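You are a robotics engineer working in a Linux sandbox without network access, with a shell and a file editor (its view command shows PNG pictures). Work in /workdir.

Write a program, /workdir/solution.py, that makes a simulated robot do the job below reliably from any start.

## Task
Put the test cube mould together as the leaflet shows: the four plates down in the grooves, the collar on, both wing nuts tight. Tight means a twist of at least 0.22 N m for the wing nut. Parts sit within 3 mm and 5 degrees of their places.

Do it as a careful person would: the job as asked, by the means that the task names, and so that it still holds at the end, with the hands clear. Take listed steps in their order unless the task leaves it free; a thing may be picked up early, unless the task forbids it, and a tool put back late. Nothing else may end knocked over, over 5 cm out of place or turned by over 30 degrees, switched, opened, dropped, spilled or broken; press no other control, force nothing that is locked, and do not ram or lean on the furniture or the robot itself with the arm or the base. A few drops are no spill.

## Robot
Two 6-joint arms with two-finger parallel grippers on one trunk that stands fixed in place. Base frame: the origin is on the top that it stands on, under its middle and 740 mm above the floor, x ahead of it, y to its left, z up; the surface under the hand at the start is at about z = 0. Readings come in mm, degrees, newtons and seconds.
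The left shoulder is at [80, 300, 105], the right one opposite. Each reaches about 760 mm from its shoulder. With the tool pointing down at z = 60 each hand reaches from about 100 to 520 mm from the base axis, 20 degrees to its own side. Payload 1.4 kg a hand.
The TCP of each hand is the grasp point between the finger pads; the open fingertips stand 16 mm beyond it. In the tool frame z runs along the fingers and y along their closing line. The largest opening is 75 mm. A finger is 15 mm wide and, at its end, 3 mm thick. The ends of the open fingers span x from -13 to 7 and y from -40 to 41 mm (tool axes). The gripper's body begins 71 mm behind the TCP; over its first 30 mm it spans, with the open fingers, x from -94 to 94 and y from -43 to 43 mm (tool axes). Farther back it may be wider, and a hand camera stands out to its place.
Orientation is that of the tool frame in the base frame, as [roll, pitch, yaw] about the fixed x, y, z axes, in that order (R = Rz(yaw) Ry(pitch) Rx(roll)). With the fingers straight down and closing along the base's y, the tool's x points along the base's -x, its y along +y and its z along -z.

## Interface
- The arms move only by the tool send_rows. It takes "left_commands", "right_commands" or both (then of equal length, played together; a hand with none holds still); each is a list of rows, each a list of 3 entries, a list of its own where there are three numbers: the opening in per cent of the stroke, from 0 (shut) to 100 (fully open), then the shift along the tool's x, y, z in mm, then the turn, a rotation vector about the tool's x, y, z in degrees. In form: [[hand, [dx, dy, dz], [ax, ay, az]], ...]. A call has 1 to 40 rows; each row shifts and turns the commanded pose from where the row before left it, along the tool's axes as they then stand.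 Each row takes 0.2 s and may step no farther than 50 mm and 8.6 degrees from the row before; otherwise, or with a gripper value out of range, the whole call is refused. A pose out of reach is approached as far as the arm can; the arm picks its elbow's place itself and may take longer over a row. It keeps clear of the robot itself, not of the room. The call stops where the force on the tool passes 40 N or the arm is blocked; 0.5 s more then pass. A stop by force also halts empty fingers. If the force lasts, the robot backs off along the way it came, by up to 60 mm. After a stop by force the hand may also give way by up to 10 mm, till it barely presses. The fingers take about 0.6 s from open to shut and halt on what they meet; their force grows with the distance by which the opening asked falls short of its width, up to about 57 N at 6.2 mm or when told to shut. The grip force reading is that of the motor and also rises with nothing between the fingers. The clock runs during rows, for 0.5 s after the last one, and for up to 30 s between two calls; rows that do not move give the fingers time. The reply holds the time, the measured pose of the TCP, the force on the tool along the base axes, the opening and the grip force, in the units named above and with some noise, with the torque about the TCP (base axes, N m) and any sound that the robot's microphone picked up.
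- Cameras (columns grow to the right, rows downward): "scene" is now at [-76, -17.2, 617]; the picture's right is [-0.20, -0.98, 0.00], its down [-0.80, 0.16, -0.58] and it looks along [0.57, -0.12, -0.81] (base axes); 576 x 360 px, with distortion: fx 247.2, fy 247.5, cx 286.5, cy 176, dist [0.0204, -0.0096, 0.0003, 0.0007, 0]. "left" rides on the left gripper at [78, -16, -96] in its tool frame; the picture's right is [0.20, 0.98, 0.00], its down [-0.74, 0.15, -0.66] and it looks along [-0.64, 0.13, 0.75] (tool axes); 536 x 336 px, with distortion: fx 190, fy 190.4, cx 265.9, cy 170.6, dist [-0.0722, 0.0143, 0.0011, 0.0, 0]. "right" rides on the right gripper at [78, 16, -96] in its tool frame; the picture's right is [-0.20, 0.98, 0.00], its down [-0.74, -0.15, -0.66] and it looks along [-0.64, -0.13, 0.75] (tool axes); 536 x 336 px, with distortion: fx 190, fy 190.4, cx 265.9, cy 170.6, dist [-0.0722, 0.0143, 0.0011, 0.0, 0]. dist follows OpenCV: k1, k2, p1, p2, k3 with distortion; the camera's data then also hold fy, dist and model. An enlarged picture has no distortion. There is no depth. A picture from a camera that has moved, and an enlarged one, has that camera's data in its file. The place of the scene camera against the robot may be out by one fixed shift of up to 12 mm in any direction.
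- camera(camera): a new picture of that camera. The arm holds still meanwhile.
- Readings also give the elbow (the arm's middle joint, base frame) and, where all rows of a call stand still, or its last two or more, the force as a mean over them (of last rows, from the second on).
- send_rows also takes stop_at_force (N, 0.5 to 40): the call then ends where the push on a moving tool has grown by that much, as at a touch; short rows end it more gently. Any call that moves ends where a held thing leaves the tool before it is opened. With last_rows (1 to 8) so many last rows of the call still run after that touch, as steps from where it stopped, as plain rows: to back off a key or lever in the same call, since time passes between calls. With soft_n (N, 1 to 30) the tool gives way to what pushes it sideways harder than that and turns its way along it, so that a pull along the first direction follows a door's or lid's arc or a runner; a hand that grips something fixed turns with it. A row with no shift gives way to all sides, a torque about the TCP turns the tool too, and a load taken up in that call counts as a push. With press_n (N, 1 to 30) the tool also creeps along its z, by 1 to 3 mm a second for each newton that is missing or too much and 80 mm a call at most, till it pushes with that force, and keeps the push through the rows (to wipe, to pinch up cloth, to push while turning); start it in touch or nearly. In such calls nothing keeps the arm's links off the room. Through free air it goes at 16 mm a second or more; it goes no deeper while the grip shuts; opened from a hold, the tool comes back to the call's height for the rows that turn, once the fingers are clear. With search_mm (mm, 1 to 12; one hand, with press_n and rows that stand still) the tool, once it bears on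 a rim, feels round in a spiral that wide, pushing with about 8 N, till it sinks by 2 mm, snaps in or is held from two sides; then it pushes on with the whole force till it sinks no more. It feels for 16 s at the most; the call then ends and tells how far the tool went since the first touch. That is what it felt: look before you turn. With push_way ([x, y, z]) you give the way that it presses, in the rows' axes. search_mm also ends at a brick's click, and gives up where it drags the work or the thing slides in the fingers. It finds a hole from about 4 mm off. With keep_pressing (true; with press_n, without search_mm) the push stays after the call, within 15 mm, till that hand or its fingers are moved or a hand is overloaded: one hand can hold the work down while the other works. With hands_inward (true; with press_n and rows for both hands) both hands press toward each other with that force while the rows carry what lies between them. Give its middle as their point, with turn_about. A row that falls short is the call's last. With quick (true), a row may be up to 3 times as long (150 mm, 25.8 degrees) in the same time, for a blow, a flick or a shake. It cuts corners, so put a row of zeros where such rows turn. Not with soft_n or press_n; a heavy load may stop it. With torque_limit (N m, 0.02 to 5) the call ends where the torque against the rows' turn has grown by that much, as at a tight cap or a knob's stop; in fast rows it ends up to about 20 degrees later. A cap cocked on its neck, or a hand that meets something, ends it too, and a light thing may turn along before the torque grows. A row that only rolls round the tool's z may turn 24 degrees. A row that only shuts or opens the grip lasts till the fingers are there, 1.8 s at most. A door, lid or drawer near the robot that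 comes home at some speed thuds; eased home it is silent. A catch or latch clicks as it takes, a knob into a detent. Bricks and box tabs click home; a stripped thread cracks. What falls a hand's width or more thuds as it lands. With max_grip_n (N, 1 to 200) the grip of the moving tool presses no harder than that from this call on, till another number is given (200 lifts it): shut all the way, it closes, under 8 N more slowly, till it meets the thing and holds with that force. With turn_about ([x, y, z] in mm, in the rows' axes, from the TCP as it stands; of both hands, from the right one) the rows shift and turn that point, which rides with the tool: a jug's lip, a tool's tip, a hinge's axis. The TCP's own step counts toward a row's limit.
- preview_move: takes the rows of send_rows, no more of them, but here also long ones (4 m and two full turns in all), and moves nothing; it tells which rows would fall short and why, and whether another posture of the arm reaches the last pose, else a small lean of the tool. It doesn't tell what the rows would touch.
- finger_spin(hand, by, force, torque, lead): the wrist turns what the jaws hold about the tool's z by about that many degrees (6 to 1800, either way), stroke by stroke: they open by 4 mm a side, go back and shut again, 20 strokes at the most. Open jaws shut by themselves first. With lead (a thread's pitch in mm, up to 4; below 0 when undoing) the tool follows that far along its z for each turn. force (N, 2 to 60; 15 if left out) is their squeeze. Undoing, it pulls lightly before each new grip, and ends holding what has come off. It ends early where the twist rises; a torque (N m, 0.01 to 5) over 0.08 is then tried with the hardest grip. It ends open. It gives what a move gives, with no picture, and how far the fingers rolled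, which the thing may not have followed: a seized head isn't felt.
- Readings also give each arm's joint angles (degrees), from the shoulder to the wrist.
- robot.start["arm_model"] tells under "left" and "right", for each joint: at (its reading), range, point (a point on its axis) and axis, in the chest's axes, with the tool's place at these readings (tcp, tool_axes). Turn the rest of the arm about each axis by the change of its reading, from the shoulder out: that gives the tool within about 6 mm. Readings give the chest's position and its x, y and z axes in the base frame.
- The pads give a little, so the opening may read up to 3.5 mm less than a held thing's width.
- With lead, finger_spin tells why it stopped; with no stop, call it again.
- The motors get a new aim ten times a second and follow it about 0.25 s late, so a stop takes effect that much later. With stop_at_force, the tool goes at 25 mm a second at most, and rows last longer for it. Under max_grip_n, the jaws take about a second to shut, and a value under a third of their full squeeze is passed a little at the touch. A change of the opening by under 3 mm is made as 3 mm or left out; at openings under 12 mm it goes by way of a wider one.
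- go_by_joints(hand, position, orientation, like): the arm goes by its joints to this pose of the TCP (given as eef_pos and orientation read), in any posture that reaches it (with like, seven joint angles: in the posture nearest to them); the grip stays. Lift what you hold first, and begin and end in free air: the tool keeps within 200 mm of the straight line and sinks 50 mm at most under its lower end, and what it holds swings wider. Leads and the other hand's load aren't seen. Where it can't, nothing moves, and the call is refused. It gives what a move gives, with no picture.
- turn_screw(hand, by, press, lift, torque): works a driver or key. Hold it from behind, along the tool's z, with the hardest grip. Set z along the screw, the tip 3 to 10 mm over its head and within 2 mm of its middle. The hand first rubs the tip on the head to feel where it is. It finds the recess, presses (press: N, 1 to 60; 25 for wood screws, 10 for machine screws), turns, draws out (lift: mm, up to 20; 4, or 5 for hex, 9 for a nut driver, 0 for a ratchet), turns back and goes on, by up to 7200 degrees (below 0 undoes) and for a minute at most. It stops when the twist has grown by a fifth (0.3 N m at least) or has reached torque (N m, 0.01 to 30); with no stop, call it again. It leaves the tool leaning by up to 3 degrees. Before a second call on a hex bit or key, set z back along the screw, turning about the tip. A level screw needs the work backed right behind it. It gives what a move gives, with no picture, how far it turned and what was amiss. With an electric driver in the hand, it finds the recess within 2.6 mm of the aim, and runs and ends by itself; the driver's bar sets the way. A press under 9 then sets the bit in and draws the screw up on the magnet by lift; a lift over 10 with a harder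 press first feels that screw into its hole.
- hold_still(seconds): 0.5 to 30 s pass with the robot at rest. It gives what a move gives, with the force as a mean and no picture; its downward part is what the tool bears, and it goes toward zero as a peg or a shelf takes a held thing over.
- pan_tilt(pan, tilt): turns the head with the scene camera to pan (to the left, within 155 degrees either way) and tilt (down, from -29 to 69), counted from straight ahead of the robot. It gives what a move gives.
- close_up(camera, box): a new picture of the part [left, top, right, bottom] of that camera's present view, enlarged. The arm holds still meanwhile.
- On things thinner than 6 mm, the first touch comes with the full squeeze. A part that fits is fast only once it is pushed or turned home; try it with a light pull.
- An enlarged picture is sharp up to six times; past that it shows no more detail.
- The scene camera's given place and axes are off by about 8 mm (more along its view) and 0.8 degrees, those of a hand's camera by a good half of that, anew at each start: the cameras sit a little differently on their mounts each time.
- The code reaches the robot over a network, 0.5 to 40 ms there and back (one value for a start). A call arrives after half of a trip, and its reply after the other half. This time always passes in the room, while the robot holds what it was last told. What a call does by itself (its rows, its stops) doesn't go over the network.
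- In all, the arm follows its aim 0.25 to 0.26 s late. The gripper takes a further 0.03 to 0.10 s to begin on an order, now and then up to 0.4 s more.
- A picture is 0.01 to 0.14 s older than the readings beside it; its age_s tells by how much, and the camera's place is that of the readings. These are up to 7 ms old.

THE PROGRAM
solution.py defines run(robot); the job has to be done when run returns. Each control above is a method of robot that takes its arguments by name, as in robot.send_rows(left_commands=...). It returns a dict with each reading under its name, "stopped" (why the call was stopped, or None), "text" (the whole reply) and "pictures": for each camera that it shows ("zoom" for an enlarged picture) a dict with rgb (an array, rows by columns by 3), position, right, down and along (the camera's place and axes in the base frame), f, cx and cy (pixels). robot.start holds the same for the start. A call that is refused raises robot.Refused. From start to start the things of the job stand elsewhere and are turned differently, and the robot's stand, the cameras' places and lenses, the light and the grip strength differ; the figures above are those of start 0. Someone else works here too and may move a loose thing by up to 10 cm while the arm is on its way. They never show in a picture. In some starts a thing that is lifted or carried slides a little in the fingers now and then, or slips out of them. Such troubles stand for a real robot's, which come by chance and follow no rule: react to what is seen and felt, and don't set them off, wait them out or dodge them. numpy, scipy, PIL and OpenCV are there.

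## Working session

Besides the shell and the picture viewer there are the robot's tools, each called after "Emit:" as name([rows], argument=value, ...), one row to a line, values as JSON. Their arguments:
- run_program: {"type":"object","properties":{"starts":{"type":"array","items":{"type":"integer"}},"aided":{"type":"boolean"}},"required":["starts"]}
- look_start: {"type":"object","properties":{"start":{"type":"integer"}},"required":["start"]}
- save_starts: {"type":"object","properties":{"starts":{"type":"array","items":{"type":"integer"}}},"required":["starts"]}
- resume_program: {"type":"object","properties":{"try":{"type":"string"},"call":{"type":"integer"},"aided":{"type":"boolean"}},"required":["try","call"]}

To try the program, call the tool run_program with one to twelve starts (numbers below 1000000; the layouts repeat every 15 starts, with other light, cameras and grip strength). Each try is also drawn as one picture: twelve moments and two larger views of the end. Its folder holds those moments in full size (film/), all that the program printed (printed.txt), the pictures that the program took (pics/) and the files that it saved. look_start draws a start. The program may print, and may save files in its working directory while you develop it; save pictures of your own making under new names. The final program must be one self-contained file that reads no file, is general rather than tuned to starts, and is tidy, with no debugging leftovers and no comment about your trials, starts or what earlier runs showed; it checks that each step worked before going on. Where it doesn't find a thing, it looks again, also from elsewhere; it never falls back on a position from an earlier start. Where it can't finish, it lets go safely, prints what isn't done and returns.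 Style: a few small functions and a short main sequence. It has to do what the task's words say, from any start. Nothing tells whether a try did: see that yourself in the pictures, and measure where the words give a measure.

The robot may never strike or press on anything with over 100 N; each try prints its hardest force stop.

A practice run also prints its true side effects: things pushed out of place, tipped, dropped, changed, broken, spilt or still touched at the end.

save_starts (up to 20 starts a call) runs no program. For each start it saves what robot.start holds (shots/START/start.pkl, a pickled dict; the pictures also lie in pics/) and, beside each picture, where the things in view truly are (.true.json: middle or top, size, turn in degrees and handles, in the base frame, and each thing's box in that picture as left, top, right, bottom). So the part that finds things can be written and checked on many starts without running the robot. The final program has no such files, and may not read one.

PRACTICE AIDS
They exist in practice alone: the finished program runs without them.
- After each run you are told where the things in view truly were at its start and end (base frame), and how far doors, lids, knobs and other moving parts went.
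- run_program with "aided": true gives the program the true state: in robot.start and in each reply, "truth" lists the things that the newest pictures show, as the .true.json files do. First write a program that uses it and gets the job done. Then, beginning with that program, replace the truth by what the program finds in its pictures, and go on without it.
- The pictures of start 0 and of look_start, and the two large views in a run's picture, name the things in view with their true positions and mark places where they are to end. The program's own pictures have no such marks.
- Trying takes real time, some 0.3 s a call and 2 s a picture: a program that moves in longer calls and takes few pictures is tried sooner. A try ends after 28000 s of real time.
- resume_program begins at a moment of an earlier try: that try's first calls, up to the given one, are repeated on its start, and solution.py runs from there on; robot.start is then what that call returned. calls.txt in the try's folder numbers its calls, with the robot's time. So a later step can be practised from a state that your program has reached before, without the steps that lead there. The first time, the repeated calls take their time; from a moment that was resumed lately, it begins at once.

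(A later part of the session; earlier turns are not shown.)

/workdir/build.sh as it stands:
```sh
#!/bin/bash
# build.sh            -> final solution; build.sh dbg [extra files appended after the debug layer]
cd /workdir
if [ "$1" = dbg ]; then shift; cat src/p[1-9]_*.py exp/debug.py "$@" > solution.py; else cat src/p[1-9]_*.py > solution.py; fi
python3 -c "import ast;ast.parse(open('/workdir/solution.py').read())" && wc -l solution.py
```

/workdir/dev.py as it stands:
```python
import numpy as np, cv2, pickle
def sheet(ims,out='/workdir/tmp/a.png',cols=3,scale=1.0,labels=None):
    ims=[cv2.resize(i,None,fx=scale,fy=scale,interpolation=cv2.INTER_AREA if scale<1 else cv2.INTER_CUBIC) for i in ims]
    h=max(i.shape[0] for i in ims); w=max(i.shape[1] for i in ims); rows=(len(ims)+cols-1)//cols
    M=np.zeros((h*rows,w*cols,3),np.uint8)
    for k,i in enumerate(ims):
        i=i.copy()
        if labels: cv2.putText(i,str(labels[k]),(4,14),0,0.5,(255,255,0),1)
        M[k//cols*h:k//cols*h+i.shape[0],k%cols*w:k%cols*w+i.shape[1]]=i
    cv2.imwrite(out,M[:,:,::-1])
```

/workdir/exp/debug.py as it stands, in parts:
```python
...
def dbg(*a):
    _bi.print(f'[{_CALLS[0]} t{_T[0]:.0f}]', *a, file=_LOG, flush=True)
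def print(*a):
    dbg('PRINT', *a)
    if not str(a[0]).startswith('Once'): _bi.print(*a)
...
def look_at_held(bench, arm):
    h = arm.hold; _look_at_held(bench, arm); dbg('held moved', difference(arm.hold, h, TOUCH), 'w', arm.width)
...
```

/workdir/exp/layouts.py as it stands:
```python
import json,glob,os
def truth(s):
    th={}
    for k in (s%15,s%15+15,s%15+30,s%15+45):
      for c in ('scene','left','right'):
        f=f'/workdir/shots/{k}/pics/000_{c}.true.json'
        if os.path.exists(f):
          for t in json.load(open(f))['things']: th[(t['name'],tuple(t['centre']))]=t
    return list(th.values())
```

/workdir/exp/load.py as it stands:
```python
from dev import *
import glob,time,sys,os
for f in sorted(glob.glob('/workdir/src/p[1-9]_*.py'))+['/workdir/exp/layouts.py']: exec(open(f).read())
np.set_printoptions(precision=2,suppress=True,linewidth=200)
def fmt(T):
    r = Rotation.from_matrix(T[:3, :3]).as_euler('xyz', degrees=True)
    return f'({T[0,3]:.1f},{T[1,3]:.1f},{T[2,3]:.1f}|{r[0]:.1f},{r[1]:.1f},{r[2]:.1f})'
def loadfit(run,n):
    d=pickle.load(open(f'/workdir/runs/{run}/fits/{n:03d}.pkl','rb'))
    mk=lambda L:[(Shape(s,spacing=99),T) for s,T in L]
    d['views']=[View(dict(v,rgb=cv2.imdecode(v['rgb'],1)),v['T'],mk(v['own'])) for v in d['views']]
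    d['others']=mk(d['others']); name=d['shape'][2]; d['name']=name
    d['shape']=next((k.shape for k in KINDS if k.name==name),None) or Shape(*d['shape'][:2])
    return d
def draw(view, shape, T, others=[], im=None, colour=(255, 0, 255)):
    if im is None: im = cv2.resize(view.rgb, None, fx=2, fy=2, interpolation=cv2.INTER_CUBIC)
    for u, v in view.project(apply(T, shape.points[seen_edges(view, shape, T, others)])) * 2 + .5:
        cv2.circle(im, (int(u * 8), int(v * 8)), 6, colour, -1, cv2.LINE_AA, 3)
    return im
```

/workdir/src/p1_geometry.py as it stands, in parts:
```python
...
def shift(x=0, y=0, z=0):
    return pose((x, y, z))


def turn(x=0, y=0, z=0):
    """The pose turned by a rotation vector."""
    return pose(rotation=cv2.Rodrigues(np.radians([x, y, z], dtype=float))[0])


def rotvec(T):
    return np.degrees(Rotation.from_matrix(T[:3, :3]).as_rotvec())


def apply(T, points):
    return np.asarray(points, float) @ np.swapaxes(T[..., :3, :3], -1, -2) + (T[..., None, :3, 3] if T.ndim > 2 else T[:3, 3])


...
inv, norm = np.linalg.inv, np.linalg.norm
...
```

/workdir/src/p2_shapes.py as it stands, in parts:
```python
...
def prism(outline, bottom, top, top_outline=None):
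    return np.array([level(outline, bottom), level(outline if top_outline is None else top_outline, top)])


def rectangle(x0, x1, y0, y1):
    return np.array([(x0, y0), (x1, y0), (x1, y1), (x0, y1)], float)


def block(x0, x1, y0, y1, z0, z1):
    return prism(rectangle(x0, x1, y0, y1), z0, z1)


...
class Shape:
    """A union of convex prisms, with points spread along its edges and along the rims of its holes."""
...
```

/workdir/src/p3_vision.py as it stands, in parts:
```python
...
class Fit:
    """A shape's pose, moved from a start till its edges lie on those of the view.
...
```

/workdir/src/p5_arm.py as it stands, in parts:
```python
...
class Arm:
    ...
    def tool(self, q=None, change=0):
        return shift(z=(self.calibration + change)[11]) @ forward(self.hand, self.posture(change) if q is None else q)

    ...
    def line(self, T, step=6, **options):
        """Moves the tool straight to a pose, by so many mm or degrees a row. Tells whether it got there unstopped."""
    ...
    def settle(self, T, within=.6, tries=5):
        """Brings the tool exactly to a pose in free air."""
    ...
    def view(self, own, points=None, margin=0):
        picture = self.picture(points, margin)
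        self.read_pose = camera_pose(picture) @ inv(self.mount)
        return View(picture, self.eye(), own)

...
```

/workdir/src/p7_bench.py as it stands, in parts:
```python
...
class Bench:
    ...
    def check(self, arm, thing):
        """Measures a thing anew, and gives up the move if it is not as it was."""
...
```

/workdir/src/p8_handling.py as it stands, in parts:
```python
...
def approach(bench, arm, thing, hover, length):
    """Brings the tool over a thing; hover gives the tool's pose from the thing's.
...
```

```bash
cd /workdir && grep -E " X |TROUB|STOP|held moved" runs/016_start4/dbg.txt | sed -E 's/  +/ /g; s/\[ /[/g; s/ t[0-9]+\]//; s/F=.*//' | cut -c1-110; python3 - <<'E'
from dev import *
import glob
fs=sorted(glob.glob('/workdir/runs/016_start4/x*.jpg')); print(fs)
ims=[cv2.imread(f)[...,::-1] for f in fs]
sheet([ims[i] for i in (0,1,2,3,4,5,6,7,8)],'tmp/a.png',3,.9,[f.split('/')[-1] for f in fs])
E
```

```text
[101 held moved [0.2 0.2 0.3 0.5 0.2 0.3] w 5.5
[106 held moved [-0.1 0. 0.1 0.2 0.4 -0. ] w 5.5
[106 X ---- s=-1 r=1 err=(0, 0, 0)
[110 X down low=[25.6 0.4 -2.6] high=[-28.9 0.4 3.3] rot=[-11.9 -6.1 -0.7] 
[112 X rim low=[26.7 5.1 -3.9] high=[-27.8 5.1 1.9] rot=[-11.7 -6.1 -0.6] 
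[114 X out low=[26.4 3.9 -4. ] high=[-28. 3.9 2. ] rot=[-12.1 -6.3 -0.6] 
[116 X flat low=[26.6 3.1 -1.7] high=[-28.2 3.1 -1. ] rot=[-12.2 -0.7 -0.1] 
[118 X upright low=[25.7 5. -1.6] high=[-29.1 5. -0.7] rot=[0.9 -1. 0.1] 
[122 held moved [0. 0. 0. -0. -0. 0.1] w 5.5
[122 X ---- s=1 r=1 err=(0, 0, 0)
[122 TROUBLE the right arm cannot reach that far
[125 held moved [-0.2 0. 0.2 0.3 -0.3 -0.3] w 5.5
[146 held moved [-0.5 0.2 0.3 1. 0. 0.2] w 5.5
[151 held moved [0. 0.1 0.1 -0.2 0.4 0.1] w 5.5
[151 X ---- s=-1 r=1 err=(0, 0, 0)
[156 X down low=[26. 1.1 -2.4] high=[-28.5 1.1 3.5] rot=[-12. -6.2 -0.7] 
[158 X rim low=[26. 4.5 -4.7] high=[-28.5 4.3 1.2] rot=[-12. -6.1 -0.9] 
[160 X out low=[26.3 3.4 -5.1] high=[-28.1 3.3 1. ] rot=[-12.2 -6.3 -0.9] 
[162 X flat low=[25.7 3.9 -2.1] high=[-29.1 4. -1.4] rot=[-12.2 -0.8 0. ] 
[164 X upright low=[25.1 5.4 -2.1] high=[-29.7 5.6 -0.9] rot=[0.8 -1.2 0.2] 
[168 held moved [0. -0. 0. -0.1 0. 0.1] w 5.5
[168 X ---- s=1 r=1 err=(0, 0, 0)
[168 TROUBLE the right arm cannot reach that far
[170 held moved [-0.2 -0. 0.1 0.1 -0.3 -0.2] w 5.5
[187 held moved [-1.2 0.2 -0. 0.9 -0.3 0.4] w 5.5
[192 held moved [0. 0. 0.1 -0.2 0.3 0.1] w 5.5
[192 X ---- s=-1 r=1 err=(0, 0, 0)
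[197 X down low=[27.1 -0.2 -0.6] high=[-27.4 -0.1 5.2] rot=[-12.1 -6. -0.5] 
[199 X rim low=[26. 4.8 -4.7] high=[-28.5 4.9 1. ] rot=[-12.1 -6. -0.5] 
[201 X out low=[26.6 6. -3.6] high=[-27.8 5.9 2.3] rot=[-11.9 -6.2 -0.7] 
[203 X flat low=[26.4 6.2 -2.1] high=[-28.4 6.4 -1.3] rot=[-11.8 -0.9 0.2] 
[205 X upright low=[25.2 8.3 -1.6] high=[-29.6 8.2 -0.4] rot=[1.6 -1.2 -0.1] 
[209 held moved [0. -0.1 0.1 -0.1 0. 0.1] w 5.5
[209 X ---- s=1 r=1 err=(0, 0, 0)
[209 TROUBLE the right arm cannot reach that far
[211 held moved [-0.2 -0.1 0.1 0.1 -0.3 -0. ] w 5.5
[229 held moved [-0.4 -0.3 0.2 -0.4 -0.3 -0.2] w 5.5
[234 held moved [-0. 0. 0.2 0.2 0.3 -0. ] w 5.5
[234 X ---- s=-1 r=1 err=(0, 0, 0)
[239 X down low=[27.9 2. 0. ] high=[-26.7 1.9 5.5] rot=[-11.6 -5.7 -0.7] 
[241 X rim low=[27.8 4.2 -0.2] high=[-26.7 4.1 5.4] rot=[-11.8 -5.8 -0.7] 
[243 X out low=[28.7 3.6 -0.4] high=[-25.8 3.7 5.2] rot=[-11.8 -5.8 -0.5] 
[245 X flat low=[28.4 4.5 -0.1] high=[-26.4 4.2 -0.2] rot=[-11.9 0.2 -0.3] 
[247 X upright low=[29.2 4.5 -0.4] high=[-25.6 4.2 -1.3] rot=[0.7 0.9 -0.4] 
[251 held moved [-0. 0.1 0.1 0.1 -0.1 -0.2] w 5.5
[251 X ---- s=1 r=1 err=(0, 0, 0)
[256 X down low=[26.1 1.4 -2.6] high=[-28.4 1.2 3.3] rot=[-11.6 6.2 0.8] 
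[258 X rim low=[26.3 3.9 -3.6] high=[-28.2 3.9 2.3] rot=[-11.8 6.1 0.7] 
[260 X out low=[26.5 4. -3.6] high=[-27.9 4.1 2.6] rot=[-11.8 6.4 0.5] 
[262 X flat low=[25.8 3.5 -1.3] high=[-29. 3.7 -0.3] rot=[-12. 1.1 -0. ] 
[264 X upright low=[25.8 4.6 -2.2] high=[-28.9 4.9 -1.2] rot=[0.7 1.1 -0.3] 
[268 held moved [-0.1 0. -0.1 -0. -0.9 -0.1] w 5.5
[268 X ---- s=1 r=-1 err=(0, 0, 0)
[273 X down low=[26.4 0.9 -1.3] high=[-28.1 0.9 4.5] rot=[12.1 6.1 -0.7] 
[274 X rim low=[24.8 4.1 -4.1] high=[-29.7 4.2 1.7] rot=[12.1 6.1 -0.6] 
[275 X out low=[25.7 3.7 -4.5] high=[-28.7 3.7 1.8] rot=[12.1 6.6 -0.7] 
[276 X flat low=[26.1 4. -0.6] high=[-28.7 4.1 0.1] rot=[12.4 0.7 -0.1] 
[277 X upright low=[25.8 4.7 -2. ] high=[-29. 4.5 -1.1] rot=[0.4 1. -0.2] 
[278 X ---- s=-1 r=-1 err=(0, 0, 0)
[283 X down low=[26.2 0.1 0.3] high=[-28.3 0. 6.2] rot=[12.2 -6.1 0.8] 
[284 X rim low=[26.1 0.5 0.4] high=[-28.4 0.6 6.2] rot=[13.4 -6. 0.6] 
[285 X out low=[26.9 0.8 0.3] high=[-27.6 1.1 6.4] rot=[12.9 -6.4 0.4] 
[286 X flat low=[26.5 0.3 0.5] high=[-28.3 0.6 0.9] rot=[13.2 -0.5 -0.3] 
[287 X upright low=[27. 1.6 -1.1] high=[-27.8 2. -0.9] rot=[1. -0.2 -0.5] 
[288 X ---- s=-1 r=1 err=(1.5, 0, 0)
[292 X down low=[24.9 0.3 -1.3] high=[-29.5 0.3 4.5] rot=[-12. -6. -0.6] 
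[293 X rim low=[25. 2.8 -1.7] high=[-29.5 2.7 4.1] rot=[-12.3 -6.1 -0.8] 
[294 X out low=[26.1 1.2 -2.6] high=[-28.3 1.4 3.3] rot=[-12.5 -6.2 -0.4] 
[295 X flat low=[25.1 1.9 -4.7] high=[-29.7 1.9 -4.2] rot=[-12.3 -0.6 -0. ] 
[296 X upright low=[25.8 2.8 -9.1] high=[-29. 3.2 -8.4] rot=[-0.3 -0.8 0.3] 
[297 X ---- s=1 r=1 err=(1.5, 0, 0)
[302 X down low=[27.4 -1.1 -0.2] high=[-27.1 -1.2 5.6] rot=[-12. 6. 0.7] 
[303 X rim low=[27.9 0.6 -0.8] high=[-26.7 0.8 4.8] rot=[-12.7 5.8 0.5] 
[304 X out low=[30.3 2.2 -3.5] high=[-24.2 2.4 2.1] rot=[-12.3 5.9 0.4] 
[305 X flat low=[29.9 1.1 -3. ] high=[-24.9 0.9 -3.2] rot=[-12.6 -0.3 0.1] 
[306 X upright low=[28.8 2.9 -10.8] high=[-26. 2.5 -11.2] rot=[0.1 -0.3 0.3] 
[307 X ---- s=-1 r=1 err=(-1.5, 0, 0)
[312 X down low=[28.6 0.1 -0.1] high=[-25.9 0.1 5.5] rot=[-12. -5.8 -0.7] 
[313 X rim low=[28.9 2.6 -0.6] high=[-25.7 2.4 4.8] rot=[-12.1 -5.6 -0.7] 
[314 X out low=[30.4 1.4 -0.5] high=[-24.1 1.7 5.1] rot=[-12.1 -5.8 -0.4] 
[315 X flat low=[31.3 1.8 -0.5] high=[-23.5 1.6 -0.9] rot=[-12.3 0.5 -0.2] 
[316 X upright low=[31.1 2.8 -0.9] high=[-23.7 2.7 -1.6] rot=[0.4 0.7 -0.1] 
[317 X ---- s=1 r=1 err=(-1.5, 0, 0)
[321 X down low=[24. 0.5 -2.9] high=[-30.5 0.3 2.8] rot=[-11.9 5.9 0.8] 
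[322 X rim low=[25.1 4.8 -2.4] high=[-29.5 5. 3.1] rot=[-11.8 5.8 0.4] 
[323 X out low=[26.5 3.4 -4.8] high=[-28. 3.4 0.9] rot=[-12.2 5.9 0.6] 
[324 X flat low=[25. 4.5 -0.9] high=[-29.8 4.4 -0.6] rot=[-11.4 0.3 0.1] 
[325 X upright low=[24.1 5.8 -1.6] high=[-30.7 5.9 -1. ] rot=[0.9 0.7 -0.2] 
[326 X ---- s=-1 r=1 err=(0, 2, 0)
[331 X down low=[26.2 1.7 -0. ] high=[-28.3 1.8 5.8] rot=[-12. -6. -0.5] 
[332 X rim low=[26.7 4.9 -0.3] high=[-27.8 4.6 5.1] rot=[-12.2 -5.6 -0.9] 
[333 X out low=[27.6 4.2 -0.6] high=[-26.9 4.3 4.9] rot=[-12.1 -5.8 -0.6] 
[334 X flat low=[28.5 4.4 -0.4] high=[-26.3 3.6 -0.7] rot=[-12.3 0.3 -0.8] 
[335 X upright low=[28.4 5.2 -1.2] high=[-26.4 5. -1.9] rot=[0.6 0.8 -0.2] 
[336 X ---- s=1 r=1 err=(0, 2, 0)
[341 X down low=[27.2 1.8 -2.7] high=[-27.3 1.9 3. ] rot=[-12.1 5.9 0.5] 
[342 X rim low=[26.1 6.3 -3.8] high=[-28.4 6.5 2. ] rot=[-12.1 6. 0.4] 
[343 X out low=[27.1 5.8 -4.4] high=[-27.4 6.2 1.5] rot=[-12.2 6.2 0.3] 
[344 X flat low=[27. 5. -1.3] high=[-27.8 5.2 -0.7] rot=[-11.9 0.7 -0.1] 
[345 X upright low=[26. 6.2 -1.8] high=[-28.7 6.6 -0.9] rot=[0.6 1. -0.4] 
[346 X ---- s=-1 r=1 err=(0, -2, 0)
[350 X down low=[25.9 -1.1 -0.3] high=[-28.6 -1.2 5.3] rot=[-11.9 -5.9 -0.7] 
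[351 X rim low=[25.4 -0. -1. ] high=[-29.1 -0.2 4.7] rot=[-12.4 -5.9 -0.8] 
[352 X out low=[26.6 -0.6 -0.9] high=[-27.9 -0.6 4.7] rot=[-12.5 -5.9 -0.7] 
[353 X flat low=[27.4 -0.7 -0.6] high=[-27.4 -1.1 -0.6] rot=[-12.3 0.1 -0.4] 
[354 X upright low=[26.7 0.3 -1.1] high=[-28.1 0.1 -1.4] rot=[0.4 0.3 -0.3] 
[355 X ---- s=1 r=1 err=(0, -2, 0)
[360 X down low=[26.7 -2.2 -0.3] high=[-27.8 -1.9 5.5] rot=[-11.7 6. 0.3] 
[361 X rim low=[27.4 -0.8 -1. ] high=[-27.1 -0.3 4.6] rot=[-12.1 5.9 0.1] 
[362 X out low=[27.7 -0.8 -0.8] high=[-26.8 -0.1 4.9] rot=[-12.1 6.1 -0.1] 
[363 X flat low=[27.2 -1.9 -0.9] high=[-27.6 -1.3 -0.3] rot=[-12.3 0.7 -0.6] 
[364 X upright low=[26.5 -1. -1.4] high=[-28.3 -0.8 -0.8] rot=[0.3 0.6 -0.2] 
[365 X ---- s=-1 r=1 err=(0, 0, 2)
[370 X down low=[25.7 0.8 -0.2] high=[-28.8 2.7 5.5] rot=[-12. -6.2 1.3] 
[371 X rim low=[25.7 1.5 -0.6] high=[-28.8 3.3 5.1] rot=[-12.6 -6.2 1.2] 
[372 X out low=[26.9 0.5 -0.4] high=[-27.6 2.1 5.4] rot=[-12.7 -6.3 1. ] 
[373 X flat low=[27.7 1. -0.1] high=[-27. 2.7 -0.5] rot=[-12.4 0.3 1.9] 
[374 X upright low=[27. 1.5 -1.2] high=[-27.8 3.1 -1.5] rot=[0.4 0.3 1.6] 
[375 X ---- s=1 r=1 err=(0, 0, 2)
[380 X down low=[26.1 0.4 -1. ] high=[-28.4 -1.6 4.8] rot=[-11.9 5.8 2.7] 
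[381 X rim low=[25.6 4. -3.5] high=[-28.8 2.1 2.2] rot=[-12.2 5.7 2.6] 
[382 X out low=[26.8 4.8 -3.1] high=[-27.7 3. 2.9] rot=[-12.2 6. 2.5] 
[383 X flat low=[26.5 4.3 -1.3] high=[-28.2 2.6 -0.8] rot=[-12.1 0.4 1.9] 
[384 X upright low=[25.8 5.6 -1.5] high=[-28.9 4. -0.8] rot=[0.9 0.7 1.6] 
[385 X ---- s=-1 r=1 err=(0, 0, -2)
[390 X down low=[26.7 0.3 -0.1] high=[-27.7 -1.5 5.4] rot=[-12. -5.6 -2.6] 
[391 X rim low=[26.1 1.5 -0.8] high=[-28.4 -0.5 4.6] rot=[-12.6 -5.4 -2.7] 
[392 X out low=[27.3 0.8 -0.8] high=[-27.2 -1.3 4.8] rot=[-12.7 -5.5 -2.9] 
[393 X flat low=[27.6 1.5 -0.5] high=[-27.2 -0.7 -0.7] rot=[-12.5 0.5 -2.2] 
[394 X upright low=[27.5 2.3 -0.6] high=[-27.3 0.2 -0.9] rot=[0.3 0.2 -2.2] 
[395 X ---- s=1 r=1 err=(0, 0, -2)
[399 X down low=[26.2 0.6 -2.2] high=[-28.2 2.4 3.6] rot=[-11.8 6.3 -1.2] 
[400 X rim low=[26. 3.9 -4.6] high=[-28.5 5.7 1.3] rot=[-12. 6.3 -1.3] 
[401 X out low=[26.3 4.1 -4.9] high=[-28.1 6.2 1.2] rot=[-12. 6.6 -1.4] 
[402 X flat low=[25.8 2.3 -1.7] high=[-29. 4.6 -0.7] rot=[-12.3 1.3 -2.3] 
[403 X upright low=[25.3 4.4 -2.3] high=[-29.5 6.4 -1.2] rot=[0.7 1.2 -2.1] 
[406 held moved [-0.1 -0.1 -0.2 0.1 0.5 0. ] w 5.5
['/workdir/runs/016_start4/x111_down.jpg', '/workdir/runs/016_start4/x113_rim.jpg', '/workdir/runs/016_start4/x115_out.jpg', '/workdir/runs/016_start4/x117_flat.jpg', '/workdir/runs/016_start4/x119_upright.jpg', '/workdir/runs/016_start4/x157_down.jpg', '/workdir/runs/016_start4/x159_rim.jpg', '/workdir/runs/016_start4/x161_out.jpg', '/workdir/runs/016_start4/x163_flat.jpg', '/workdir/runs/016_start4/x165_upright.jpg', '/workdir/runs/016_start4/x198_down.jpg', '/workdir/runs/016_start4/x200_rim.jpg', '/workdir/runs/016_start4/x202_out.jpg', '/workdir/runs/016_start4/x204_flat.jpg', '/workdir/runs/016_start4/x206_upright.jpg',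 '/workdir/runs/016_start4/x240_down.jpg', '/workdir/runs/016_start4/x242_rim.jpg', '/workdir/runs/016_start4/x244_out.jpg', '/workdir/runs/016_start4/x246_flat.jpg', '/workdir/runs/016_start4/x248_upright.jpg', '/workdir/runs/016_start4/x257_down.jpg', '/workdir/runs/016_start4/x259_rim.jpg', '/workdir/runs/016_start4/x261_out.jpg', '/workdir/runs/016_start4/x263_flat.jpg', '/workdir/runs/016_start4/x265_upright.jpg']
```

View /workdir/tmp/a.png

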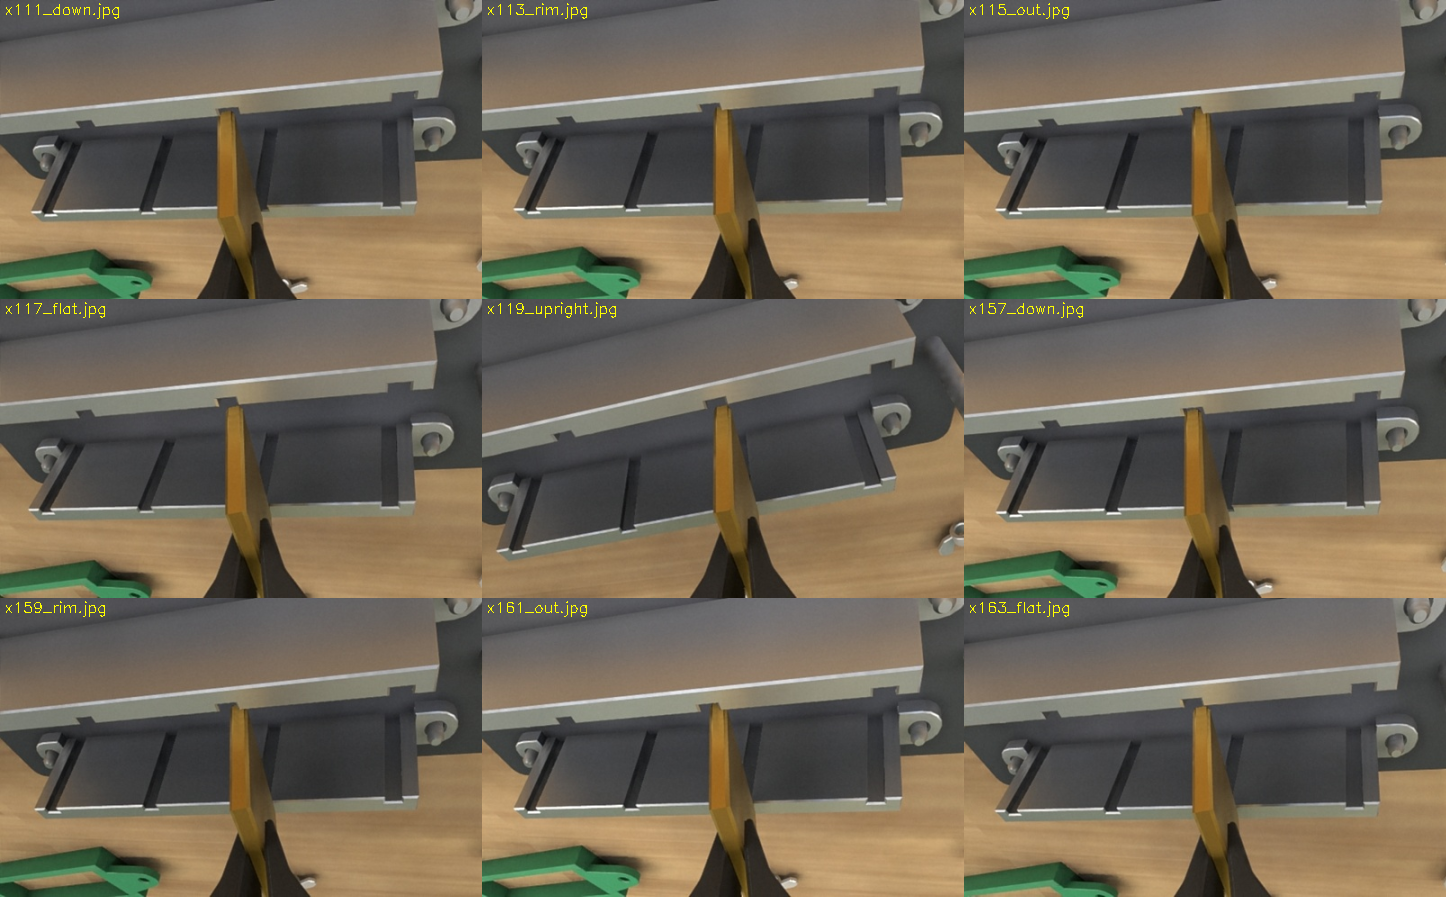

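```bash
cd /workdir
cat > exp/xp2.py <<'E'
RESUME = '/workdir/runs/015_start4/states/0088_plate4.pkl'
class Done(Exception): pass
def insert(bench, arm, fitting, place):
    mould = bench.mould
    approach(bench, arm, mould, lambda T: T @ place @ shift(z=64) @ inv(arm.hold), 55)
    look_at_held(bench, arm)
    seat = mould.T @ place
    s = -1
    def now():
        Q = inv(seat) @ arm.tool() @ arm.hold
        return np.r_[Q[:3, 3] - (0, 0, 50), rotvec(Q)]
    def pic(tag):
        v = bench.view(arm, apply(seat, [(x, y, 50) for x in (-35, 35) for y in (-8, 8)]), 6)
        cv2.imwrite(f'x{_CALLS[0]}_{tag}.jpg', v.rgb[..., ::-1])
    for n, err in enumerate([(0, 0, 0), (0, 1.5, 0), (0, -1.5, 1.5), (1.5, 1, 0), (-1.5, -1, 0), (0, 2.5, -1.5), (1.5, -1, 2), (-1.5, 1, -2), (0, 0, 0), (0, -2.5, 0)]):
        def P(x, y, z, pitch=0, yaw=0): return seat @ shift(s * x + err[0], y + err[1], 50 + z) @ turn(z=yaw + err[2]) @ turn(y=s * pitch) @ inv(arm.hold)
        p = pic if n in (1, 2) else lambda tag: 0
        arm.line(P(-4.5, 0, 10, 7)); arm.settle(P(-4.5, 0, 6, 7), 1, 2)
        arm.line(P(-4.5, 0, -.3, 7), 2); a = now(); p('down')
        arm.line(P(4.5, 0, -.3, 7), 2); b = now(); p('out')
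        arm.line(P(4.5, 0, -7), 2); c = now(); p('level')
        arm.line(P(0, 0, -7), 2); d = now(); p('centre')
        dbg(f'X err={err} down {a[[0, 2]]} out {b[[0, 2]]} level {c[[0, 2]]} centre {d[:3]}')
        tr = []
        for sway in (2.5, 3.5, 4.5):
            for y, yaw in ((sway, 0), (-sway, 0), (0, 5), (0, -5)):
                arm.line(P(0, y, -7, 0, yaw), .7); tr.append(now()[[1, 5]] - err[1:])
            dbg('X    y', np.array(tr)[-4:-2, 0], 'yaw', np.array(tr)[-2:, 1], 'x', now()[0].round(1))
            if tr[-2][1] - tr[-1][1] < 4.5: break
        d = now(); arm.line(P(0, d[1] - err[1], -7), 2); p('swept')
        d = now(); ok = arm.line(P(0, d[1] - err[1], -35), 3, stop_at_force=20); dbg('X    down', ok, now())
        arm.line(seat @ shift(0, 0, 62) @ inv(arm.hold), 4)
        if n % 3 == 2: bench.check(arm, mould); look_at_held(bench, arm); seat = mould.T @ place
    raise Done()
E
./build.sh dbg exp/xp2.py
```

```text
1679 solution.py
```

Emit:
resume_program(try="015_start4", call=88)

```text
start 4: the program ran to its end; ended at 754 s after 247 calls; force stops 0; side effects: mould plate0 is still touched; picture: runs/017_start4/film.png
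truly, at the start (base frame, mm): mould base middle [214.0, 20.0, 44.0], turned -86.0 degrees; grooved side middle [365.0, 277.0, 25.0], turned -1.0 degrees; grooved side middle [216.0, 352.0, 25.0], turned -93.0 degrees; cross plate middle [235.0, -224.0, 29.0], turned -90.0 degrees; cross plate middle [235.0, -268.0, 29.0], turned -90.0 degrees; cross plate middle [235.0, -312.0, 29.0], turned -90.0 degrees; cross plate middle [235.0, -356.0, 29.0], turned -90.0 degrees; filling collar middle [439.0, -203.0, 10.0], turned -73.0 degrees; wing nut middle [413.0, 43.0, 8.0], turned -116.0 degrees; wing nut middle [353.0, 200.0, 8.0], turned 118.0 degrees; leaflet middle [664.0, 71.0, 133.0], turned -92.0 degrees
truly, at the end (base frame, mm): mould base middle [215.0, 20.0, 44.0], turned -86.0 degrees; grooved side middle [244.0, 22.0, 33.0], turned -86.0 degrees; grooved side middle [185.0, 17.0, 33.0], turned 94.0 degrees; cross plate middle [213.0, 46.0, 97.0], turned -85.0 degrees; cross plate middle [235.0, -268.0, 29.0], turned -90.0 degrees; cross plate middle [235.0, -312.0, 29.0], turned -90.0 degrees; cross plate middle [235.0, -356.0, 29.0], turned -90.0 degrees; filling collar middle [439.0, -203.0, 10.0], turned -73.0 degrees; wing nut middle [413.0, 43.0, 8.0], turned -116.0 degrees; wing nut middle [353.0, 200.0, 8.0], turned 118.0 degrees
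<run_path>.Done
```

```bash
cd /workdir && grep -E " X |TROUB|STOP|held moved" runs/017_start4/dbg.txt | sed -E 's/  +/ /g; s/\[ /[/g; s/ t[0-9]+\]//; s/F=.*//' | cut -c1-130; python3 - <<'E'
from dev import *
import glob
fs=sorted(glob.glob('/workdir/runs/017_start4/x*.jpg'))
ims=[cv2.imread(f)[...,::-1] for f in fs]
sheet([ims[i] for i in (0,1,2,3,4,9)],'tmp/a.png',3,.85,[fs[i].split('/')[-1] for i in (0,1,2,3,4,9)])
E
```

```text
[101 held moved [0.6 0.1 0.3 0.4 0.4 0.3] w 5.5
[107 held moved [0. 0. -0.1 0.2 0.3 0. ] w 5.5
[114 X err=(0, 0, 0) down [4.6 0.4] out [-1.3 0.7] level [-0.9 -7.1] centre [0.2 0.6 -7.3]
[118 X y [1.8 0.4] yaw [1.9 -2.6] x 0.6
[120 X down True [-0.4 1.6 -34.9 0. 0.1 -0. ]
[132 X err=(0, 1.5, 0) down [3.7 -0.3] out [-1.7 1.4] level [-1.9 -6.6] centre [-0.9 0.8 -7. ]
[136 X y [0. -1.] yaw [1.9 -2.7] x -0.1
[140 X y [-0.1 -0.7] yaw [2. -2.6] x -0.3
[144 X y [0.4 -0.9] yaw [2.1 -2.6] x -0.7
[147 X down True [-1.6 1.4 -34.5 -0. -0. 0.1]
[159 X err=(0, -1.5, 1.5) down [4.2 1. ] out [1.1 0.9] level [1.4 -1.6] centre [1.7 -0.1 -1.1]
[163 X y [2.3 1.6] yaw [4.8 -4.9] x 2.6
[167 X y [2.7 1.8] yaw [5.1 -4.9] x 2.9
[171 X y [2.4 1.6] yaw [4.8 -5. ] x 3.6
[174 X down True [-13.3 -1.9 -24.9 0.3 2.1 2.4]
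[177 held moved [0.4 -0. 1.6 0.1 -0.8 1.2] w 5.5
[184 X err=(1.5, 1, 0) down [6.6 1.6] out [-2.7 1.1] level [-3. -6.8] centre [2.8 0.6 -6.7]
[188 X y [1.3 -1.9] yaw [4.8 -5.1] x 2.4
[192 X y [1.6 -2.3] yaw [4.9 -5. ] x 2.6
[196 X y [2.6 -3.5] yaw [4.9 -4.8] x 2.3
[198 STOPPED send_rows stopped in row 11 (right hand): the force on the tool changed by as much as was asked; the commanded pose n
[198 X down False [-9.1 0.3 -19. 0.9 1.7 0.5]
[206 X err=(-1.5, -1, 0) down [2.4 -1.8] out [-6.3 -1.6] level [-4.1 -9.6] centre [-1.8 -2.8 -9.3]
[210 X y [2.3 -1.3] yaw [4.8 -5.2] x -0.8
[214 X y [1.8 -1.6] yaw [4.8 -5.3] x -1.3
[218 X y [0.9 -0.1] yaw [4.9 -4.8] x -1.3
[220 STOPPED send_rows stopped in row 10 (right hand): the force on the tool changed by as much as was asked; the commanded pose n
[220 X down False [-10.6 0.2 -22. 1.3 1.3 0.3]
[228 X err=(0, 2.5, -1.5) down [4.4 0.1] out [-3.6 -0.8] level [-4.5 -8.4] centre [-0.3 1.6 -9.1]
[232 X y [-0.1 -2.4] yaw [4.7 -5.2] x -1.0
[236 X y [0.4 -2.9] yaw [4.5 -5.1] x -1.3
[240 X y [1.1 -4.4] yaw [4.8 -5.1] x 0.4
[242 STOPPED send_rows stopped in row 11 (right hand): the force on the tool changed by as much as was asked; the commanded pose n
[242 X down False [-13.6 0.9 -23.8 0. 2.4 -1.2]
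[245 held moved [-21.4 0.6 5.1 0.9 45.1 -1. ] w 5.5
[252 X err=(1.5, -1, 2) down [7.4 2.4] out [0.1 2. ] level [5.5 2.8] centre [9.9 -0.8 2.5]
[256 X y [1.1 -1.1] yaw [3.6 -5.5] x 9.2
[260 X y [-0. -0.3] yaw [3.8 -5.8] x 9.6
[264 X y [1.2 0.9] yaw [3.7 -5.8] x 8.3
[266 STOPPED send_rows stopped in row 13 (right hand): the force on the tool changed by as much as was asked; the commanded pose n
[266 X down False [22.2 4. 3.1 1.8 -8.9 -0.4]
[274 X err=(-1.5, 1, -2) down [3.4 1.7] out [-4.1 1.8] level [-4. -4.8] centre [-1.4 2.4 -6. ]
[278 X y [1. 1.1] yaw [4.7 -4.8] x -0.2
[282 X y [2.6 2. ] yaw [4.7 -4.9] x 0.4
[286 X y [3.4 1.3] yaw [4.7 -5. ] x -0.5
[288 STOPPED send_rows stopped in row 12 (right hand): the force on the tool changed by as much as was asked; the commanded pose n
[288 X down False [2.7 4. -20.7 -0.6 -2.9 -1.8]
[296 X err=(0, 0, 0) down [5.9 2. ] out [-2.3 1.5] level [3.7 2.3] centre [8.3 -0.6 2. ]
[300 X y [0.6 -0.1] yaw [3.9 -5.4] x 8.5
[304 X y [0. -0.2] yaw [3.8 -5.6] x 10.4
[308 X y [0.9 0.2] yaw [3.7 -5.5] x 10.2
[310 STOPPED send_rows stopped in row 14 (right hand): the force on the tool changed by as much as was asked; the commanded pose n
[310 X down False [23.9 1.4 3.2 2. -10.1 -2.3]
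[313 held moved [-0.4 -0.2 -0.2 -0.6 0.1 0.1] w 5.5
[320 X err=(0, -2.5, 0) down [4.2 -0.5] out [-3. 1.3] level [-0.1 -0.2] centre [4.1 -2.4 -1.3]
[324 X y [1. 0.9] yaw [4.6 -4.9] x 6.1
[328 X y [1. 1.] yaw [4.4 -5. ] x 7.6
[332 X y [1.8 0.8] yaw [4.5 -4.9] x 8.4
[334 STOPPED send_rows stopped in row 12 (right hand): the force on the tool changed by as much as was asked; the commanded pose n
[334 X down False [20.2 0.2 -1.3 0.7 -8.7 -1.1]
```

View /workdir/tmp/a.png

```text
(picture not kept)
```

```bash
cd /workdir
python3 - <<'E'
from dev import *
import glob
fs=['017_start4/x126_down','017_start4/x128_out','017_start4/x173_swept','016_start4/x111_down','016_start4/x113_rim','016_start4/x115_out']
ims=[cv2.resize(cv2.imread(f'/workdir/runs/{f}.jpg')[...,::-1][95:175,215:315],None,fx=4.2,fy=4.2,interpolation=cv2.INTER_CUBIC) for f in fs]
sheet(ims,'tmp/a.png',3,1,[f.split('/')[-1] for f in fs])
E
```

```text
(no output)
```

View /workdir/tmp/a.png

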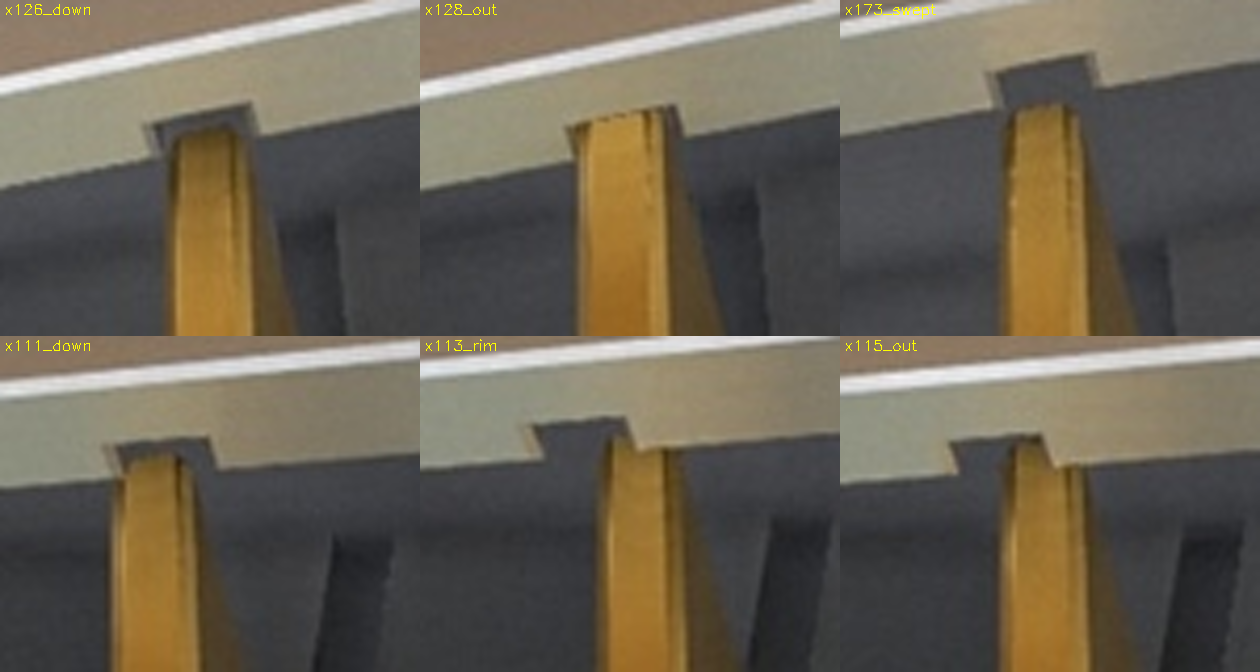

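```bash
cd /workdir && grep -E "fit#[0-9]+ plate" runs/017_start4/dbg.txt | cut -c1-70; python3 - <<'E'
exec(open('exp/load.py').read())
ims=[]
for run,n in (('015_start4',40),('015_start1',None),('017_start4',47)):
    if n is None:
        n=[int(l.split('fit#')[1].split()[0]) for l in open('runs/015_start1/dbg.txt') if ' plate sc' in l][5]
    d=loadfit(run,n); v=d['views'][0]
    ims.append(cv2.resize(v.rgb,None,fx=1.2,fy=1.2,interpolation=cv2.INTER_CUBIC))
sheet(ims[::2],'tmp/a.png',2,1,['a','b'])
E
```

```text
[94 t187] fit#34 plate sc=0.79 su=2 (235.7,-226.7,6.1|-0.6,0.4,0.5) d=
[96 t189] fit#35 plate sc=0.80 su=1 (235.5,-225.1,4.1|-0.4,0.4,0.2) d=
[101 t196] fit#36 plate sc=0.79 su=2 (235.9,-225.1,33.7|-0.5,0.5,-0.1)
[101 t196] fit#37 plate sc=0.78 su=1 (235.9,-225.1,33.4|-0.5,0.7,-0.1)
[107 t208] fit#40 plate sc=0.78 su=0 (213.1,48.0,73.0|-0.3,0.3,4.8) d=
[107 t208] fit#41 plate sc=0.78 su=0 (212.9,48.0,73.4|-0.4,0.2,4.9) d=
[177 t341] fit#43 plate sc=0.43 su=30 (207.6,47.9,64.2|-0.8,1.0,3.4) d
[177 t341] fit#44 plate sc=0.33 su=2 (210.7,48.0,64.3|0.1,-0.4,3.9) d=
[245 t497] fit#46 plate sc=0.32 su=6 (212.0,48.5,71.6|-0.3,0.3,3.2) d=
[245 t497] fit#47 plate sc=0.76 su=63 (205.9,47.2,83.6|-2.4,45.5,4.4) 
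[313 t694] fit#49 plate sc=0.78 su=2 (211.2,45.7,64.4|-0.6,1.7,5.7) d=
[313 t694] fit#50 plate sc=0.79 su=2 (212.3,45.7,64.3|-0.4,1.6,5.7) d=
```

View /workdir/tmp/a.png

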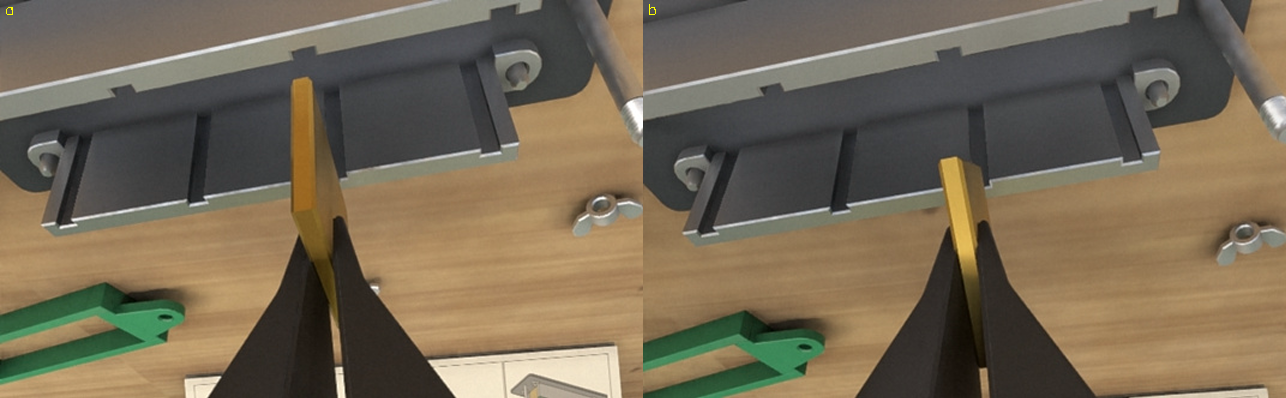

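```bash
cd /workdir && python3 - <<'E'
exec(open('exp/load.py').read())
cases=[]
for run in ('015_start4','015_start1'):
    L=[l for l in open(f'runs/{run}/dbg.txt')]
    ns=[int(L[i-1].split('fit#')[1].split()[0]) for i,l in enumerate(L) if 'held moved' in l and ' plate sc' in L[i-1]]
    cases+=[loadfit(run,n) for n in ns[::4]]
print(len(cases))
def mk(tx,ty,h,L=27.4,W=2.9):
    return Shape([block(-L,L,-W,W,h,49.9),prism(rectangle(-L+tx,L-tx,-W+ty,W-ty),.1,h,rectangle(-L,L,-W,W))],spacing=1)
for p in [(0,0,5),(.5,.5,5),(1,.5,5),(.5,1,5),(1,1,3),(1,1,5),(1,1,7),(1.5,1,5),(2,1,5),(1.5,1.3,5),(1,1,5,27.5,3),(1,1,5,27.2,3),(1,1,5,27.7,2.8)]:
    s=mk(*p); r=[Fit(d['views'][0],s,d['others'],d['T'],d['T'],d['spread']) for d in cases]
    print(p,round(np.mean([f.score for f in r]),3),np.mean([d['T'][:3,:3].T@f.drift[:3] for f,d in zip(r,cases)],0))
E
```

```text
13
(0, 0, 5) 0.789 [ 0.05 -0.03 -0.04]
(0.5, 0.5, 5) 0.804 [-0.3   0.03 -0.3 ]
(1, 0.5, 5) 0.802 [-0.64 -0.   -0.34]
(0.5, 1, 5) 0.793 [-0.46  0.02 -0.1 ]
(1, 1, 3) 0.791 [-0.62  0.   -0.23]
(1, 1, 5) 0.792 [-0.74  0.   -0.14]
(1, 1, 7) 0.774 [-0.8   0.02 -0.13]
(1.5, 1, 5) 0.787 [-1.11 -0.   -0.12]
(2, 1, 5) 0.779 [-1.24  0.01 -0.12]
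(1.5, 1.3, 5) 0.784 [-1.15 -0.   -0.11]
(1, 1, 5, 27.5, 3) 0.784 [-0.22 -0.13 -0.95]
(1, 1, 5, 27.2, 3) 0.781 [-0.55 -0.14 -0.86]
(1, 1, 5, 27.7, 2.8) 0.782 [-0.85  0.13  0.54]
```

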